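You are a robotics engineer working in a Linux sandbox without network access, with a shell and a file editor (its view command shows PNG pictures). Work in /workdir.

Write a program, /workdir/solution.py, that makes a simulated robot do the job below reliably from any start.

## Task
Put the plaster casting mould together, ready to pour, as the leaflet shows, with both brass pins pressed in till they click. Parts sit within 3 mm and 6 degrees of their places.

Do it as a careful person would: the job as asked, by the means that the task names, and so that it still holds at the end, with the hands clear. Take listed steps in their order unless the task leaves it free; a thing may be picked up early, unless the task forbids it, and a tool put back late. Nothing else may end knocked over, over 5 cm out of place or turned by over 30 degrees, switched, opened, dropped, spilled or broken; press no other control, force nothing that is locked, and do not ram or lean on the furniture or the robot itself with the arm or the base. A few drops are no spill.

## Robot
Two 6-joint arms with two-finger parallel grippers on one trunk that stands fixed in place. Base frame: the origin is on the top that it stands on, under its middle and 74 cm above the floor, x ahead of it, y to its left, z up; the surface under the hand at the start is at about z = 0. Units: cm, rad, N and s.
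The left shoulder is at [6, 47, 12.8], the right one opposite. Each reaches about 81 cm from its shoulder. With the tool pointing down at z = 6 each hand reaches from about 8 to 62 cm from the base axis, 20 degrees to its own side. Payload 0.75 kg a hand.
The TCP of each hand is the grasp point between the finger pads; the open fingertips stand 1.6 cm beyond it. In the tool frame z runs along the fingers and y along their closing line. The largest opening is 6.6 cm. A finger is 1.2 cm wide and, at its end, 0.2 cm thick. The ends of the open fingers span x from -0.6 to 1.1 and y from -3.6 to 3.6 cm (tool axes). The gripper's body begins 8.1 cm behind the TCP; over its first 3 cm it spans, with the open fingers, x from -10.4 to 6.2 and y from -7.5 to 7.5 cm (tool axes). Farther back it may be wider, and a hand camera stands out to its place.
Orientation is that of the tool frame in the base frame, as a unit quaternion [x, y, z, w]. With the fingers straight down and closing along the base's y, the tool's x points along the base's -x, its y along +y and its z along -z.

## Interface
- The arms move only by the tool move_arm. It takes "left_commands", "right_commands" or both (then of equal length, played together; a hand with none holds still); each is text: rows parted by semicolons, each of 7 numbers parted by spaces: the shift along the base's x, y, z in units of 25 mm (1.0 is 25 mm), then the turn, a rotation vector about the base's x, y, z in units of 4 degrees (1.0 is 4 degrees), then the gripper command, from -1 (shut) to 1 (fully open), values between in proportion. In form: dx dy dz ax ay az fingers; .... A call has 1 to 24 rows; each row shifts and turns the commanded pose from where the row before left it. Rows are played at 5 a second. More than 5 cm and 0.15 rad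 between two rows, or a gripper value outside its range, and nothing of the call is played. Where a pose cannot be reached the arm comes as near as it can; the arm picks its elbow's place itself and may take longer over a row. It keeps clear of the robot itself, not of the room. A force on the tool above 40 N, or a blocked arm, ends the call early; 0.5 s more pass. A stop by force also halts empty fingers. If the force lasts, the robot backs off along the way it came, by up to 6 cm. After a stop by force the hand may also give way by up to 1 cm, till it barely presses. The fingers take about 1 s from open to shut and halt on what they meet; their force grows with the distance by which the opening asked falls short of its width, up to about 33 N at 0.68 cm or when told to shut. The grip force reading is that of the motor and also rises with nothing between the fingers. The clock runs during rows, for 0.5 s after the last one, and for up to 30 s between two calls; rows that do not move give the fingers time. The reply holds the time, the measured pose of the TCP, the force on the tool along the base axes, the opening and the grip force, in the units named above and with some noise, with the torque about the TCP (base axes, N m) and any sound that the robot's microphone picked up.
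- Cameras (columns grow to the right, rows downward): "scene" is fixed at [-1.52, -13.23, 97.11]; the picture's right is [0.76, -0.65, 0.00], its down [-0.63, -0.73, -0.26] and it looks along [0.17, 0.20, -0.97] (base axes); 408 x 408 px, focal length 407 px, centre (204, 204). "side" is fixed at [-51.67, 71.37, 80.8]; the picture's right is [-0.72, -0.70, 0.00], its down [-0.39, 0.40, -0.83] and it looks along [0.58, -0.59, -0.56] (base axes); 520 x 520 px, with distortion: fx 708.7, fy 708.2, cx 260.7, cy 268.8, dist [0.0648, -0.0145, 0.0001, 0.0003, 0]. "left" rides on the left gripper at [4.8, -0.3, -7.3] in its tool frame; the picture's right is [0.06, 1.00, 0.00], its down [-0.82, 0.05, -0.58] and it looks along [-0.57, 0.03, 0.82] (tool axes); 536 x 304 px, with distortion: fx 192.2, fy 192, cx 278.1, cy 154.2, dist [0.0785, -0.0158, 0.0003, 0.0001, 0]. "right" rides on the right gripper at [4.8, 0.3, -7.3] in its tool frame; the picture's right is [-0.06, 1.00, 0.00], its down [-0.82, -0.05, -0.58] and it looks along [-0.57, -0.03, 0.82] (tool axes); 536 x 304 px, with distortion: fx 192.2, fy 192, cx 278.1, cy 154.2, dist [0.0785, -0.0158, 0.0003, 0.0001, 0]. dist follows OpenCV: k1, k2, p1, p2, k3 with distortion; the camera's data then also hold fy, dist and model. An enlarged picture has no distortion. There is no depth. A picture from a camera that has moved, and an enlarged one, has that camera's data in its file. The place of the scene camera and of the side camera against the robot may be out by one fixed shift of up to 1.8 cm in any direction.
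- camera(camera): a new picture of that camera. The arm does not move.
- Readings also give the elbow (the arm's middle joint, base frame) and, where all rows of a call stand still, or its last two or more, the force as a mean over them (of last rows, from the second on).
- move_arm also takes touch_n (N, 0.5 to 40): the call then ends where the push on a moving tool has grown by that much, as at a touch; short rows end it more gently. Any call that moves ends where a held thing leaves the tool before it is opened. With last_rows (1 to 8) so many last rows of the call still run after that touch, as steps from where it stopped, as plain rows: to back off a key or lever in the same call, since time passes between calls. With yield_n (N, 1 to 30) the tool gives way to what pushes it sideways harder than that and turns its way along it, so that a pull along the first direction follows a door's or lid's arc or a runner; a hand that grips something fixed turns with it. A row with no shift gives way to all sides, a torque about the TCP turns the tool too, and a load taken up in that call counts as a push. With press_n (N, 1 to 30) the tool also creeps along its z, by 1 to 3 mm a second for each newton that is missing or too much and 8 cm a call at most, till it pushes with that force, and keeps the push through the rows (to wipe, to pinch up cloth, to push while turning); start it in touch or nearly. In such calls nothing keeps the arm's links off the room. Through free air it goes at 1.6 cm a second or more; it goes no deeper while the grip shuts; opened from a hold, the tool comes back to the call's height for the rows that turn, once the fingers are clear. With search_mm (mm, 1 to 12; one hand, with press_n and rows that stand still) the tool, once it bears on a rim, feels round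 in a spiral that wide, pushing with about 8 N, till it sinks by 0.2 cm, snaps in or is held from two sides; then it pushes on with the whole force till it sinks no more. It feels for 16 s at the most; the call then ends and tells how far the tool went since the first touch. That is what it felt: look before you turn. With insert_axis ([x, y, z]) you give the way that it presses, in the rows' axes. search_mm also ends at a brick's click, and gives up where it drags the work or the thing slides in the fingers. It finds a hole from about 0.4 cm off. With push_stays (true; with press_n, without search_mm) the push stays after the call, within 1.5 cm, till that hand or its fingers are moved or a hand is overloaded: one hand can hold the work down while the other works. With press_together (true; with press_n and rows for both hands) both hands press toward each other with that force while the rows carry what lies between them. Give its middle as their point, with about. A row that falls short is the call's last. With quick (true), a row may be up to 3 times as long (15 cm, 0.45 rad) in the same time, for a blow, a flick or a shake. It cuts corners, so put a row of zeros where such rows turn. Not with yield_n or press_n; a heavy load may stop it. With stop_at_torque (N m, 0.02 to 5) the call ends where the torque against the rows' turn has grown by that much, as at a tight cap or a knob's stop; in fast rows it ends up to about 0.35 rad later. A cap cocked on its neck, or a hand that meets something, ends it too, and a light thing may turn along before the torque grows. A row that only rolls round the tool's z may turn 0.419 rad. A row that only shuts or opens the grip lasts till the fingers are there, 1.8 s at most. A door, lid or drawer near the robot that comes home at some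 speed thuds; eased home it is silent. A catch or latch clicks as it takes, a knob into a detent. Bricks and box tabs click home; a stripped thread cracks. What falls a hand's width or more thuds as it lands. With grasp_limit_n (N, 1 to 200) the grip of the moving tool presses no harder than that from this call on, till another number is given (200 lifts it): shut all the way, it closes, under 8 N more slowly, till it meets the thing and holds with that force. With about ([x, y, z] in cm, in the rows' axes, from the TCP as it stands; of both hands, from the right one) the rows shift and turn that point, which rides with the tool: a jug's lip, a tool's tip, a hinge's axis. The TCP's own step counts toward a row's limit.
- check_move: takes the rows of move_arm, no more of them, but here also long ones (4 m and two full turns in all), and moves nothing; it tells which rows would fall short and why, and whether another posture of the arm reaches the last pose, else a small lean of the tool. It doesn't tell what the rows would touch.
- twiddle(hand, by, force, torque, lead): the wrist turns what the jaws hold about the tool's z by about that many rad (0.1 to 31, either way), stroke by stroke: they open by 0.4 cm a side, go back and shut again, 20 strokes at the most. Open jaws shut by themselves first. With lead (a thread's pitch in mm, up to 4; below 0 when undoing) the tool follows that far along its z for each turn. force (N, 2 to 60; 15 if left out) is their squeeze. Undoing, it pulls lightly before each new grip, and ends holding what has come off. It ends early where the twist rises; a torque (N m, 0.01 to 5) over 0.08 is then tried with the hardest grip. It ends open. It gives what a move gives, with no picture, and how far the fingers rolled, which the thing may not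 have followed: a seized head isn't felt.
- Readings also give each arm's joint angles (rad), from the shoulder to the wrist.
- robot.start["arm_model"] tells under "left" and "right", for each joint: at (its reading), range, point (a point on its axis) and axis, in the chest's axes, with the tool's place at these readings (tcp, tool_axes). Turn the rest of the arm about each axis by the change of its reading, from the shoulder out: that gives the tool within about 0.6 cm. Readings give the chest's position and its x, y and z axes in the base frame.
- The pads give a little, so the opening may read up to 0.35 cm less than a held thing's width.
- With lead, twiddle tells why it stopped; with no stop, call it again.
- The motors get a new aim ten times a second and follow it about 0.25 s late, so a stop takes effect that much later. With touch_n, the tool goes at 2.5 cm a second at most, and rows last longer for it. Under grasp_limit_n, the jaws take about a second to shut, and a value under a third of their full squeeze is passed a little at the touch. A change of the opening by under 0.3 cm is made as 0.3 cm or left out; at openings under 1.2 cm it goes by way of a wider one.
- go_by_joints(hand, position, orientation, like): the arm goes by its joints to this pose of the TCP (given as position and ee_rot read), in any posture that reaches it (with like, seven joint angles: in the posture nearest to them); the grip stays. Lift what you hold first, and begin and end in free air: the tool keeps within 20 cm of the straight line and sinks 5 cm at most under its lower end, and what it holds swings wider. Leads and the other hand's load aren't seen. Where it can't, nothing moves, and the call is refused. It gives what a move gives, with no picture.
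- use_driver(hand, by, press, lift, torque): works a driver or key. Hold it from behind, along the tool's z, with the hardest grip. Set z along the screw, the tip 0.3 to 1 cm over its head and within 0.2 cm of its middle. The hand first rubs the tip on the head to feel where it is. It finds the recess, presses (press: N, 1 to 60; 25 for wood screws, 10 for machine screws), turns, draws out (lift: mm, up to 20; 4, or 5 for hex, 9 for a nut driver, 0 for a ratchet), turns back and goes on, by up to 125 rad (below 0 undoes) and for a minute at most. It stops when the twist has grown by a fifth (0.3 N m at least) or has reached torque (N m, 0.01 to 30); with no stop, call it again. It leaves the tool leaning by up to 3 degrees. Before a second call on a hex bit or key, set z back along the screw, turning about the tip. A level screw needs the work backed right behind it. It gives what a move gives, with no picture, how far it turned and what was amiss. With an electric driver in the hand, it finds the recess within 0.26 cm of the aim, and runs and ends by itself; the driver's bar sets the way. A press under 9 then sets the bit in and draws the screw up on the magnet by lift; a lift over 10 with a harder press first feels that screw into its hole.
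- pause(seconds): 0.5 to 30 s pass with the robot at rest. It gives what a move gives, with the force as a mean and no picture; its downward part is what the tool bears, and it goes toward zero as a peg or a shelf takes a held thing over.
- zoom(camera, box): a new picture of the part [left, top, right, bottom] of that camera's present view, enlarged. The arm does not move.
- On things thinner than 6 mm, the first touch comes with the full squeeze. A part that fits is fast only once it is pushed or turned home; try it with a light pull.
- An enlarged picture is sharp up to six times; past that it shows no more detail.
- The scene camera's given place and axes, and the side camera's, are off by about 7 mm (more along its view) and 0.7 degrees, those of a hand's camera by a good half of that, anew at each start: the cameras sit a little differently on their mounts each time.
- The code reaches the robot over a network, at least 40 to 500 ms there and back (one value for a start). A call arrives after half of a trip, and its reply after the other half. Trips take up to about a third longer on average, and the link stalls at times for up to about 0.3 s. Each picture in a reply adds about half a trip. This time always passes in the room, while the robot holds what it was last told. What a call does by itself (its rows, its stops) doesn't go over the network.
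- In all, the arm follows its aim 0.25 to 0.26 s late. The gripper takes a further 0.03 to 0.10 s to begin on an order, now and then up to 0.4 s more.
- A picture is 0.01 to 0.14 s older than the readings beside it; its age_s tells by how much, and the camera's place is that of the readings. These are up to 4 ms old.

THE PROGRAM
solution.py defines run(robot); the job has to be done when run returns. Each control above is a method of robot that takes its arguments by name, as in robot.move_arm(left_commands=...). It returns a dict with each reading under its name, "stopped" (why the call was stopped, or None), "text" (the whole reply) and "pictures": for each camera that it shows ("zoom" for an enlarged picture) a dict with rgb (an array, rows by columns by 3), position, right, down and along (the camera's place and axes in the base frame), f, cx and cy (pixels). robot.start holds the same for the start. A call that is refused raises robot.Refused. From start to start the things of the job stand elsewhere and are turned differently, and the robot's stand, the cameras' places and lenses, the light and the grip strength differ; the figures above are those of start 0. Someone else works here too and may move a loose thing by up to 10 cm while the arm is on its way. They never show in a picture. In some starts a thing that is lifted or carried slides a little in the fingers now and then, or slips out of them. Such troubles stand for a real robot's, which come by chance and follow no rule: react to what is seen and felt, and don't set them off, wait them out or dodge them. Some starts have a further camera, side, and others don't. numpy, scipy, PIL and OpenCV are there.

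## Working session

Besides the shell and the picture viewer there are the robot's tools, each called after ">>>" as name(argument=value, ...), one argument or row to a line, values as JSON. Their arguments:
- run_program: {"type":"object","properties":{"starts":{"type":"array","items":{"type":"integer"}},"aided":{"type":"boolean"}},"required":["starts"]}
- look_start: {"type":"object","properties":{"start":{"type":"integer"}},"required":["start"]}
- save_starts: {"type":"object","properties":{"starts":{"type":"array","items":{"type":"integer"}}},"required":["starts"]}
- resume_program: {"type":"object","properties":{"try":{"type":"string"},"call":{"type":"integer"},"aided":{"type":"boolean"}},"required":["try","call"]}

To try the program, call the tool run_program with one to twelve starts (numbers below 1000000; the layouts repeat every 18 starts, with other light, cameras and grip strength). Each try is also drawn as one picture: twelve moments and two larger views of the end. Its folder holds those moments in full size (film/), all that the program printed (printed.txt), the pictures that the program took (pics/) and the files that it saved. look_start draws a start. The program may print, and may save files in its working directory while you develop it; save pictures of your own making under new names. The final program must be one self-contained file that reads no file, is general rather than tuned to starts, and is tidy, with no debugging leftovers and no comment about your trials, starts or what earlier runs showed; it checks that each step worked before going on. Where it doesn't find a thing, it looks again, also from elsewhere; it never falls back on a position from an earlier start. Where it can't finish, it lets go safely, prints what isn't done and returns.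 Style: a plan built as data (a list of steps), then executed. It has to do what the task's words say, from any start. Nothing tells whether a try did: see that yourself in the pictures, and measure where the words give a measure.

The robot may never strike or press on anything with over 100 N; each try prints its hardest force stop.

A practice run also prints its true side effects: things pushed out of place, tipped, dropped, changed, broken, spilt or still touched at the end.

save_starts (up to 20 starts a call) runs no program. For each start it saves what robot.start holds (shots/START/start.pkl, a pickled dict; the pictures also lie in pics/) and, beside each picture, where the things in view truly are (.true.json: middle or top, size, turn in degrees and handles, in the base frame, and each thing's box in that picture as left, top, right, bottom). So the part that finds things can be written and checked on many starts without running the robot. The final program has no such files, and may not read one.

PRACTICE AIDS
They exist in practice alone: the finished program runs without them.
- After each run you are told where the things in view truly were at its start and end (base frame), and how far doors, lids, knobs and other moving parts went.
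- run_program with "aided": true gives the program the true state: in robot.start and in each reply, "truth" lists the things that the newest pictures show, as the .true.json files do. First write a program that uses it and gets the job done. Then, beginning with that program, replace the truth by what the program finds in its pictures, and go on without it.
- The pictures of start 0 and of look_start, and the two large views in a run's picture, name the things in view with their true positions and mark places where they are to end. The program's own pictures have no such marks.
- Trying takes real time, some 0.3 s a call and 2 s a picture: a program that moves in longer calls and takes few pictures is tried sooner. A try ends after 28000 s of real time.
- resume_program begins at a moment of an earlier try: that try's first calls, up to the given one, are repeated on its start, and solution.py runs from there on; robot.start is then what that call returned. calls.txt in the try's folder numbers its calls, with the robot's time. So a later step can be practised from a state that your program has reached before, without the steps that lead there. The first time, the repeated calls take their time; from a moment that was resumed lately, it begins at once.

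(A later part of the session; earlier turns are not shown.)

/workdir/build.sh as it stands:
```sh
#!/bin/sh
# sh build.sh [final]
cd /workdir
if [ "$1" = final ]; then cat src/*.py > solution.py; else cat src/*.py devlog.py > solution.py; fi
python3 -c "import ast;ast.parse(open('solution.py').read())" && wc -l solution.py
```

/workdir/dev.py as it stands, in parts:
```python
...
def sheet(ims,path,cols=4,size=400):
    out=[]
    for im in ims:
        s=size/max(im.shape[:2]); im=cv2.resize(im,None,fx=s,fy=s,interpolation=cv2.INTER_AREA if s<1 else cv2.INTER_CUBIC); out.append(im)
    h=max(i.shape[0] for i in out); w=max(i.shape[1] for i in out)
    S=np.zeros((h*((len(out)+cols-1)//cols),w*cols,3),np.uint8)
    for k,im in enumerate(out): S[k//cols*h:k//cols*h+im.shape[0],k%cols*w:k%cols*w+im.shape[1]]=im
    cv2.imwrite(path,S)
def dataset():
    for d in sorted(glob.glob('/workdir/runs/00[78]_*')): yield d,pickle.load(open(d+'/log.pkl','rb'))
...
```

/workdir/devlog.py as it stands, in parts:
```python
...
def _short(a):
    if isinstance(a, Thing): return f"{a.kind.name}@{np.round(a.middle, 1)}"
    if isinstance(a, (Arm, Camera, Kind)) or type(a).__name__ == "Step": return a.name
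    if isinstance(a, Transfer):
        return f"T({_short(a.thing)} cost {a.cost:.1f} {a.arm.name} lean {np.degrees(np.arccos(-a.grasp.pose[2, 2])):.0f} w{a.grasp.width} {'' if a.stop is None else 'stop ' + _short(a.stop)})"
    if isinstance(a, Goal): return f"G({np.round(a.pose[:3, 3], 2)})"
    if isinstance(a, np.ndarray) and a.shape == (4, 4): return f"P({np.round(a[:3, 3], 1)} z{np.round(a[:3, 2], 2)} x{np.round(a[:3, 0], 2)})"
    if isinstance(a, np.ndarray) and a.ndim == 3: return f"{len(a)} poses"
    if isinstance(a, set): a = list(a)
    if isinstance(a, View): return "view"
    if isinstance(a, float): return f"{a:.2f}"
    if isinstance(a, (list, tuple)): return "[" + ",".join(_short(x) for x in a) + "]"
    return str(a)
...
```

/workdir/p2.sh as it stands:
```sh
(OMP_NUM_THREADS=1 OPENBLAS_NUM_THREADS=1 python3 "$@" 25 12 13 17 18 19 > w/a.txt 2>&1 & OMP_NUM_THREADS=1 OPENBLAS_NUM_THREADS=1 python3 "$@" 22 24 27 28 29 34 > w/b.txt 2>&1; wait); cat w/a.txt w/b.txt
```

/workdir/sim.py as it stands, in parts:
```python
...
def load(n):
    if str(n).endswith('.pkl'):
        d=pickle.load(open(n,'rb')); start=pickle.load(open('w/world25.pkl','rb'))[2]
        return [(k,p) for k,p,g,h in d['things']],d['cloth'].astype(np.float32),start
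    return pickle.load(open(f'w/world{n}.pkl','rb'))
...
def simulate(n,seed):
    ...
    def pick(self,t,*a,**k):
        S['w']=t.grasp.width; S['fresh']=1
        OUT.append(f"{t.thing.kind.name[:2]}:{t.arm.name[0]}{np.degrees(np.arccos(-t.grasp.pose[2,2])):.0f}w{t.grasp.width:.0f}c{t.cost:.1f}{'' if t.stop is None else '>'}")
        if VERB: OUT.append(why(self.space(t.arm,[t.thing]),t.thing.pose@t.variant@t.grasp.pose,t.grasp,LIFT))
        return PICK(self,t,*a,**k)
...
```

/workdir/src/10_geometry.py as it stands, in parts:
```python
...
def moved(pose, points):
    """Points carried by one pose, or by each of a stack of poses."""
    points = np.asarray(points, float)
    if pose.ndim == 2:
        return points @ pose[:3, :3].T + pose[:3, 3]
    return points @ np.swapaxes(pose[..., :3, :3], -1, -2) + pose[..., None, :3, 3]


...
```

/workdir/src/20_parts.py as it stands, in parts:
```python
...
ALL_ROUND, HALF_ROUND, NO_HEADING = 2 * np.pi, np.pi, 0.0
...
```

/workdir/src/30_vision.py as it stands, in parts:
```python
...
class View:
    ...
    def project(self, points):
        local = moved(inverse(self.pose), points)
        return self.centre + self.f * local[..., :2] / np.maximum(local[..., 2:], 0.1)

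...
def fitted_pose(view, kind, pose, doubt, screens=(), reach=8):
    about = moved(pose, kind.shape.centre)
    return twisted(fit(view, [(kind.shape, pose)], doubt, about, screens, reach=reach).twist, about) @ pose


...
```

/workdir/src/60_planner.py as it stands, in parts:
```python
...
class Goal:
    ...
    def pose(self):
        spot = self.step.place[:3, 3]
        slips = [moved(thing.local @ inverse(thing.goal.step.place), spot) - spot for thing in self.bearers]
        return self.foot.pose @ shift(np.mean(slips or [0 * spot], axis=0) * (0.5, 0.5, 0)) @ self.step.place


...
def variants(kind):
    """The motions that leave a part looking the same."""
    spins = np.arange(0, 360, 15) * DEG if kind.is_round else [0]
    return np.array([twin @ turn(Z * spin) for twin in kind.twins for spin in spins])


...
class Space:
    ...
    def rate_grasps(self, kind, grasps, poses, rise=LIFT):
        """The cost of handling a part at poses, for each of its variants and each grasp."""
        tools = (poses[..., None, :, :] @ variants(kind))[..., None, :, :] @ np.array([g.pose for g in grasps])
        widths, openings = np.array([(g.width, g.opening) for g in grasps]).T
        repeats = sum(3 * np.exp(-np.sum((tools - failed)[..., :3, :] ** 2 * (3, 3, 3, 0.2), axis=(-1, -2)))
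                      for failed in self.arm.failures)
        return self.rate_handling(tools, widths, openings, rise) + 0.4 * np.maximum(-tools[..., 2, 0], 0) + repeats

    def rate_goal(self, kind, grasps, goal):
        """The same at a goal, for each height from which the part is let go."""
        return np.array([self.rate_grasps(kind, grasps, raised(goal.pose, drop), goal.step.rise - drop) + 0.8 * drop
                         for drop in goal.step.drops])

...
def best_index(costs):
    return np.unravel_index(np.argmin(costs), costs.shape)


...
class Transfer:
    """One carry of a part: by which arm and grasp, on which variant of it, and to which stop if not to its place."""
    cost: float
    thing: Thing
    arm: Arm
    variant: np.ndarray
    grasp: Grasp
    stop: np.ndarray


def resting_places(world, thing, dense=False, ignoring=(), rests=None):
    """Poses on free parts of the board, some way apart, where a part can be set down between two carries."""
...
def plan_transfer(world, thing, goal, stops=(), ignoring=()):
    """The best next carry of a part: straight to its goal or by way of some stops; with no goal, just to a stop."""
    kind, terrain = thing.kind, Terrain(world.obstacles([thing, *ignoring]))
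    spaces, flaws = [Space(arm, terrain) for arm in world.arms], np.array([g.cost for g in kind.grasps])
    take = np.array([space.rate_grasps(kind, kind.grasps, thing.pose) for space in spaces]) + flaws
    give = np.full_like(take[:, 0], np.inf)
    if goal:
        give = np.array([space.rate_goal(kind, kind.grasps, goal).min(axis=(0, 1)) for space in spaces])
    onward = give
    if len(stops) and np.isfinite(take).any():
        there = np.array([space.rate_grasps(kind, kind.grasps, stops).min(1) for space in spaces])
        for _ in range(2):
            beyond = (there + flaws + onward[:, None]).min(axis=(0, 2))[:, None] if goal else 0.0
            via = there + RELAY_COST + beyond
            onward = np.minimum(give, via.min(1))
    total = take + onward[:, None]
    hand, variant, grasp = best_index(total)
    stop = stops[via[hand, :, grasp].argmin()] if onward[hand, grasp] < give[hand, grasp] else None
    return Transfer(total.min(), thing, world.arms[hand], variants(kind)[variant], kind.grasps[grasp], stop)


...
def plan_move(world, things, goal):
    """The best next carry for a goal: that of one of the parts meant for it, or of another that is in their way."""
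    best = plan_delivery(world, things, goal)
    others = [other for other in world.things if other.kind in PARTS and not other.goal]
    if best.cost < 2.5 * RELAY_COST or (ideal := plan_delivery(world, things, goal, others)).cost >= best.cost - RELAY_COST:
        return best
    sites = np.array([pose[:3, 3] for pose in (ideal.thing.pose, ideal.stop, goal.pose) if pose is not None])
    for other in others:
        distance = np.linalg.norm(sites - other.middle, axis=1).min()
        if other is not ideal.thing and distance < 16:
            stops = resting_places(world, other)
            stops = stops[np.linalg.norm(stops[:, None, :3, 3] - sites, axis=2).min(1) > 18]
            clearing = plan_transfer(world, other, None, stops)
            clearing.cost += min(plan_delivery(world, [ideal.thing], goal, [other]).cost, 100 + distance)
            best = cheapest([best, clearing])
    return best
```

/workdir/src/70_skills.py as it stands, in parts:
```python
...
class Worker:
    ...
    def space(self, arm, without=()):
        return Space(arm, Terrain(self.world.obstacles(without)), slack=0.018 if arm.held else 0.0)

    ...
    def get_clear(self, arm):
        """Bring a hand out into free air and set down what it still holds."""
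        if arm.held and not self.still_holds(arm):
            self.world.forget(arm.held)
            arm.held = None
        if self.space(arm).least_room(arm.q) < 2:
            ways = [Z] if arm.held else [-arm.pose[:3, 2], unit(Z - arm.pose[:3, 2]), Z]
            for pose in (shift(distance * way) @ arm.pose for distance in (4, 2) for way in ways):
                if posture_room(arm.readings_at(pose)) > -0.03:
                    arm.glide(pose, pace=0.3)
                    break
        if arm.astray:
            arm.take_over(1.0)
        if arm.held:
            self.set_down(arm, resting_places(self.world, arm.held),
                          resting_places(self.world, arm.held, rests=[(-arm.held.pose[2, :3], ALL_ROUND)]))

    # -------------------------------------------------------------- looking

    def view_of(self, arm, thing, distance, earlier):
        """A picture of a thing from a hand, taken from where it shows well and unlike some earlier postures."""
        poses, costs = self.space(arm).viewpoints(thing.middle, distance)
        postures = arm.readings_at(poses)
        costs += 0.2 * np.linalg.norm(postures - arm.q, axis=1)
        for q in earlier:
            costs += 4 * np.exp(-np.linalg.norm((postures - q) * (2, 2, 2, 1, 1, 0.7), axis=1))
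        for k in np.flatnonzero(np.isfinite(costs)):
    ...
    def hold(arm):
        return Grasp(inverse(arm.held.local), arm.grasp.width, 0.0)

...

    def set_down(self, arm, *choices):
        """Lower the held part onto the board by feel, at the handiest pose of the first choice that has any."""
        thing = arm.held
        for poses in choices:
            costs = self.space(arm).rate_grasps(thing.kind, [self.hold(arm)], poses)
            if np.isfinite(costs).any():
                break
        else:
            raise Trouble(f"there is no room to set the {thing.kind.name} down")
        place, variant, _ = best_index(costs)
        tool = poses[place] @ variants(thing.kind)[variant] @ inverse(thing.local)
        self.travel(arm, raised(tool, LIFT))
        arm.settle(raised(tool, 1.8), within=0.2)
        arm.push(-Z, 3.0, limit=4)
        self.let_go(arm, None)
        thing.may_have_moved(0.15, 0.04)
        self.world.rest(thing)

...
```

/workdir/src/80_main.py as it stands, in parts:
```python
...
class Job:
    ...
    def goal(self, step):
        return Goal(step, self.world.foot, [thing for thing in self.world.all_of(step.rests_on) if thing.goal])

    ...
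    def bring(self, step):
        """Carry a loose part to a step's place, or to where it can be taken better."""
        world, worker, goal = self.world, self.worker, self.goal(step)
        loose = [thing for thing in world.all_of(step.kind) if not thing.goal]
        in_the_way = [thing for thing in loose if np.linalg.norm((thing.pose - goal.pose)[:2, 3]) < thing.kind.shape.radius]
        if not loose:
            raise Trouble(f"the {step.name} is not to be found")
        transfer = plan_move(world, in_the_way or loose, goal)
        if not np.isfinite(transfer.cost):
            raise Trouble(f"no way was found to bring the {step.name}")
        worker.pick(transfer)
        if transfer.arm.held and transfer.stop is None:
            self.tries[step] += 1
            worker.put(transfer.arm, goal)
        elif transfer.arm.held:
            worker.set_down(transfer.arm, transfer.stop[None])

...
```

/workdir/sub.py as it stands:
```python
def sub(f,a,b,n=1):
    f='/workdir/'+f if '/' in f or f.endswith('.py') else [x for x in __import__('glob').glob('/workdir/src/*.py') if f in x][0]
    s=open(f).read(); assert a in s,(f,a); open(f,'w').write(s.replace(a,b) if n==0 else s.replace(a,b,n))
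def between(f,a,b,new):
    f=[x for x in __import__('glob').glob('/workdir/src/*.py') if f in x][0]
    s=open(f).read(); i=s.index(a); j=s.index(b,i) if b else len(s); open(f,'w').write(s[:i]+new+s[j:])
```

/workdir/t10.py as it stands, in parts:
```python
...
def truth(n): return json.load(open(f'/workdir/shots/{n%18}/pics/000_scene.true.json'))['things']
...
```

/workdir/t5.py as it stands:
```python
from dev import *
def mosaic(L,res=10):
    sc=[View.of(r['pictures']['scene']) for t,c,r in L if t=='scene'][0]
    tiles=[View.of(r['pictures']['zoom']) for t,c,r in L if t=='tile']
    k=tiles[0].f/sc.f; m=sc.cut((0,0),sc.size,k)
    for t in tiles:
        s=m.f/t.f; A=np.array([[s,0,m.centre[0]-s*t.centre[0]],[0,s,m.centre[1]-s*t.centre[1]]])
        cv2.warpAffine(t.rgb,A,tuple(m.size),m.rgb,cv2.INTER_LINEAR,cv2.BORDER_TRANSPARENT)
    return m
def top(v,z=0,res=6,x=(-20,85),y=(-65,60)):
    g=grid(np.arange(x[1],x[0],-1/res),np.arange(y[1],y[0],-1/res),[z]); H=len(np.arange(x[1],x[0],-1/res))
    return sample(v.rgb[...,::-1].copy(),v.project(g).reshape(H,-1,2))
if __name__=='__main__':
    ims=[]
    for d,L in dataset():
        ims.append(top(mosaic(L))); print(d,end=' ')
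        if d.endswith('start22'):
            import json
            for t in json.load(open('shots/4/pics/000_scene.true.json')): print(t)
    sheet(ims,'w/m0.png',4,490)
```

```bash
cd /workdir && cat > e1.py <<'EOF'
from sub import *
sub('60_', '''    def rate_goal(self, kind, grasps, goal):''', '''    def rate_stops(self, kind, stops):
        """The same for the best variant at each of many stops."""
        return np.vstack([self.rate_grasps(kind, kind.grasps, stops[k:k + 16]).min(1) for k in range(0, len(stops), 16)])

    def rate_goal(self, kind, grasps, goal):''')
sub('60_', "there = np.array([space.rate_grasps(kind, kind.grasps, stops).min(1) for space in spaces])", "there = np.array([space.rate_stops(kind, stops) for space in spaces])")
sub('60_', "    stop = stops[via[hand, :, grasp].argmin()] if onward[hand, grasp] < give[hand, grasp] else None\n    return Transfer(total.min(), thing, world.arms[hand], variants(kind)[variant], kind.grasps[grasp], stop)",
"""    transfer = Transfer(total.min(), thing, world.arms[hand], variants(kind)[variant], kind.grasps[grasp])
    if onward[hand, grasp] < give[hand, grasp]:
        costs = via[hand, :, grasp]
        transfer.stops = stops[np.argsort(costs)[:np.sum(costs < costs.min() + 1.0)]]
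    return transfer""")
sub('60_', "and to which stop if not to its place.", "and to which stops if not to its place.")
sub('60_', "    stop: np.ndarray\n", "    stops: np.ndarray = ()\n")
sub('60_', "for pose in (ideal.thing.pose, ideal.stop, goal.pose) if pose is not None])", "for pose in (ideal.thing.pose, goal.pose, *ideal.stops[:1])])")
sub('80_', "transfer.arm.held and transfer.stop is None:", "transfer.arm.held and not len(transfer.stops):")
sub('80_', "worker.set_down(transfer.arm, transfer.stop[None])", "worker.set_down(transfer.arm, transfer.stops)")
between('70_', "            self.set_down(arm, resting_places(self.world, arm.held),", "\n    # -------------------------------------------------------------- looking", "            self.set_down(arm)\n")
between('70_', "    def set_down(", "            costs = self.space(arm).rate_grasps(thing.kind, [self.hold(arm)], poses)", '''    def set_down(self, arm, stops=()):
        """Lower the held part onto the board by feel: at one of some stops, or else wherever and however it can be."""
        thing = arm.held
        for poses in (np.reshape(stops, (-1, 4, 4)), resting_places(self.world, thing),
                      resting_places(self.world, thing, rests=[(-thing.pose[2, :3], ALL_ROUND)])):
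''')
sub('70_', "        place, variant, _ = best_index(costs)", "        place, variant, _ = best_index(costs + np.linspace(0, 1, len(costs))[:, None, None])")
sub('devlog.py', "{'' if a.stop is None else 'stop ' + _short(a.stop)}", "{'stop ' + _short(a.stops[0]) if len(a.stops) else ''}")
sub('sim.py', "{'' if t.stop is None else '>'}", "{'>' if len(t.stops) else ''}")
EOF
python3 e1.py; timeout 500 sh p2.sh sim.py brief seed=3 | cut -c1-260; timeout 250 sh p2.sh t11.py noside | cut -c1-250
```

```text
25 (7) s3 7s n=9
12 (12) s3 13s n=11
13 (13) s3 13s cl:l28w3c8.7 n=10
17 (17) s3 9s cl:r32w3c8.9 n=8
18 (0) s3 10s cl:l32w3c8.0 n=9
19 (1) s3 14s n=11
22 (4) s3 14s cl:l90w2c7.8 n=11
24 (6) s3 50s ha:l40w3c16.2> cl:r105w3c17.5> n=13
27 (9) s3 15s cl:r60w2c8.0 [the collar cannot be put in as it is held] n=12
28 (10) s3 9s n=10
29 (11) s3 12s pi:r54w1c8.9 n=10
34 (16) s3 5s n=8
25 1 16s fo64 bo69 fu93 ha68 ha24 ha11 ha53 ha13 ha20 ha21 co80 cl80 cl81 pi81 []
12 1 16s fo89 bo69 fu90 ha63 ha53 ha13 ha18 ha26 ha17 ha25 co82 cl82 cl78 pi78 pi72 []
13 1 15s fo85 bo69 fu71 fu74 ha61 ha58 co78 cl82 cl90 pi74 pi68 pi78 ['leaflet:3.2cm tilt 0/0', 'collar:0.4cm tilt 15/0']
17 1 13s fo71 bo74 fu77 ha66 ha63 co67 co77 cl81 cl80 pi79 pi65 pi71 ['leaflet:2.0cm tilt 0/0']
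18 1 17s fo80 bo70 fu79 ha60 ha59 co69 co79 cl75 cl79 pi77 pi80 []
19 1 24s fo85 bo59 fu88 ha71 ha22 ha31 ha22 ha18 ha12 ha22 ha58 co85 cl79 cl69 cl79 pi72 pi79 pi67 pi90 []
22 1 16s fo88 bo56 ha64 ha63 co66 co79 cl86 cl81 pi77 pi81 ['leaflet:2.3cm tilt 0/0']
24 1 16s fo83 bo60 fu84 ha64 ha60 co79 cl86 cl73 pi75 pi0 pi0 pi0 pi0 pi0 pi6 ['pin:31.5cm tilt 90/90']
27 1 19s fo76 bo65 fu89 ha59 ha70 co72 cl77 cl83 pi76 pi79 []
28 1 19s fo76 bo68 fu89 ha60 ha22 ha23 ha12 ha53 ha14 ha14 co58 co70 cl87 cl75 pi79 pi68 pi65 pi42 pi42 pi0 pi68 pi66 pi0 ['leaflet:2.9cm tilt 0/0', 'clamp:0.6cm tilt 91/108', 'pin:1.4cm tilt 1/90']
29 1 20s fo70 bo63 fu80 ha55 ha59 ha23 ha25 ha13 ha14 ha29 co25 co77 cl84 cl77 pi81 pi71 pi86 []
34 1 18s fo76 bo69 fu81 ha65 ha53 ha17 ha25 ha17 ha23 ha26 co82 cl78 cl78 pi77 pi78 []
```

```bash
cd /workdir && cat > e1.py <<'EOF'
from sub import *
sub('30_', "screens, reach=reach).twist, about) @ pose", "screens, reach=reach).closest, about) @ pose")
EOF
python3 e1.py; timeout 250 sh p2.sh t11.py noside | cut -c1-250
```

```text
25 1 20s fo74 bo68 fu93 ha68 ha11 ha18 ha23 ha21 ha53 ha19 co80 cl80 cl80 pi81 []
12 1 20s fo89 bo69 fu91 ha63 ha53 ha13 ha15 ha21 ha16 ha23 co83 cl82 cl79 pi78 pi72 []
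13 1 16s fo86 bo69 fu72 fu74 ha60 ha57 co79 cl90 cl82 pi74 pi68 pi78 ['collar:0.4cm tilt 15/0']
17 1 16s fo80 bo74 fu76 ha66 ha24 ha16 ha64 co67 co76 cl80 cl82 pi80 pi65 pi70 pi55 pi11 pi66 pi70 pi0 ['leaflet:2.0cm tilt 0/0']
18 1 17s fo85 bo70 fu78 ha60 ha59 co69 co78 cl75 cl79 pi77 pi80 []
19 1 21s fo85 bo59 fu88 ha71 ha25 ha31 ha22 ha13 ha18 ha15 ha18 ha18 ha58 co86 cl79 cl68 cl81 pi72 pi79 pi68 pi88 []
22 1 19s fo90 bo56 ha64 ha63 co66 co79 cl87 cl81 pi77 pi81 ['clamp:0.4cm tilt 8/0']
24 1 18s fo83 bo60 fu84 ha65 ha60 co79 cl86 cl73 pi75 pi0 pi0 pi0 pi0 pi0 pi0 ['pin:31.5cm tilt 90/90']
27 1 20s fo77 bo65 fu89 ha59 ha69 co73 cl78 cl83 pi76 pi79 []
28 1 19s fo77 bo70 fu89 ha60 ha27 ha53 ha11 ha14 ha16 ha16 co58 co70 cl88 cl76 pi79 pi68 pi65 pi37 pi40 pi39 pi67 pi65 pi0 ['clamp:0.7cm tilt 90/108', 'pin:1.4cm tilt 1/90']
29 1 18s fo73 bo64 fu80 ha59 ha54 ha26 ha22 ha17 ha25 ha15 co77 cl84 cl79 pi81 pi66 pi86 []
34 1 16s fo78 bo68 fu81 ha65 ha53 ha16 ha18 ha16 ha25 ha18 co82 cl78 cl78 pi78 pi78 []
```

```bash
cd /workdir && cat > t23.py <<'EOF'
from dev import *
from t10 import truth
from t5 import mosaic
ims=[]
for d,L in dataset():
    n=int(d.split('start')[1])
    if n not in (13,28,17): continue
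    m=mosaic(L); things=pickle.load(open(f'w/world{n}.pkl','rb'))[0]; im=cv2.imread(f'w/det{n}.png')
    for t in truth(n):
        if (n==13 and 'collar' in t['name']) or (n in(28,17) and 'pin' in t['name']) or (n==28 and 'clamp' in t['name']):
            print(n,t['name'],t['centre'],t['tilt'],[ (k,moved(p,(0,0,2))) for k,p in things if k in t['name']])
            px=m.project(np.array(t['centre']))
            x,y=px.astype(int); ims.append(im[max(y-55,0):y+55,max(x-55,0):x+55])
sheet(ims,'w/m0.png',cols=4,size=330)
EOF
python3 t23.py
```

```text
13 plaster collar [11.1, -16.1, 2.8] 0 [('collar', array([ 11.16, -16.39,   3.32]))]
17 locating pin [32.5, -15.2, 1.6] 127 [('pin', array([ 20.38, -18.78,   1.8 ])), ('pin', array([ 32.36, -15.15,   1.55]))]
17 locating pin [20.5, -18.8, 1.8] 90 [('pin', array([ 20.38, -18.78,   1.8 ])), ('pin', array([ 32.36, -15.15,   1.55]))]
28 seam clamp [3.5, 26.7, 1.5] 108 [('clamp', array([ 3.55, 27.  ,  0.9 ])), ('clamp', array([30.09, 27.58,  3.16]))]
28 seam clamp [29.8, 27.5, 3.2] 0 [('clamp', array([ 3.55, 27.  ,  0.9 ])), ('clamp', array([30.09, 27.58,  3.16]))]
28 locating pin [31.6, -18.2, 1.8] 90 [('pin', array([ 31.47, -18.16,   1.69])), ('pin', array([ 31.02, -12.37,   3.19]))]
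28 locating pin [31.4, -12.5, 1.8] 90 [('pin', array([ 31.47, -18.16,   1.69])), ('pin', array([ 31.02, -12.37,   3.19]))]
```

View /workdir/w/m0.png

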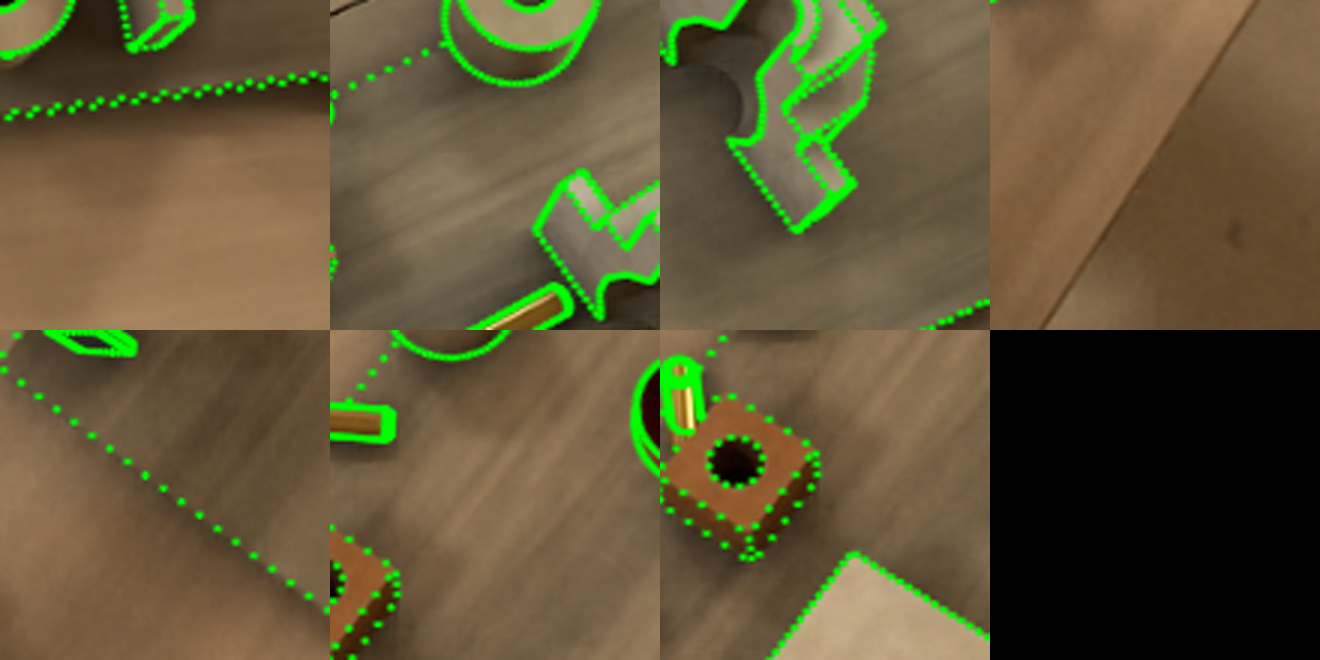

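```bash
cd /workdir && sh build.sh
```

```text
2350 solution.py
```

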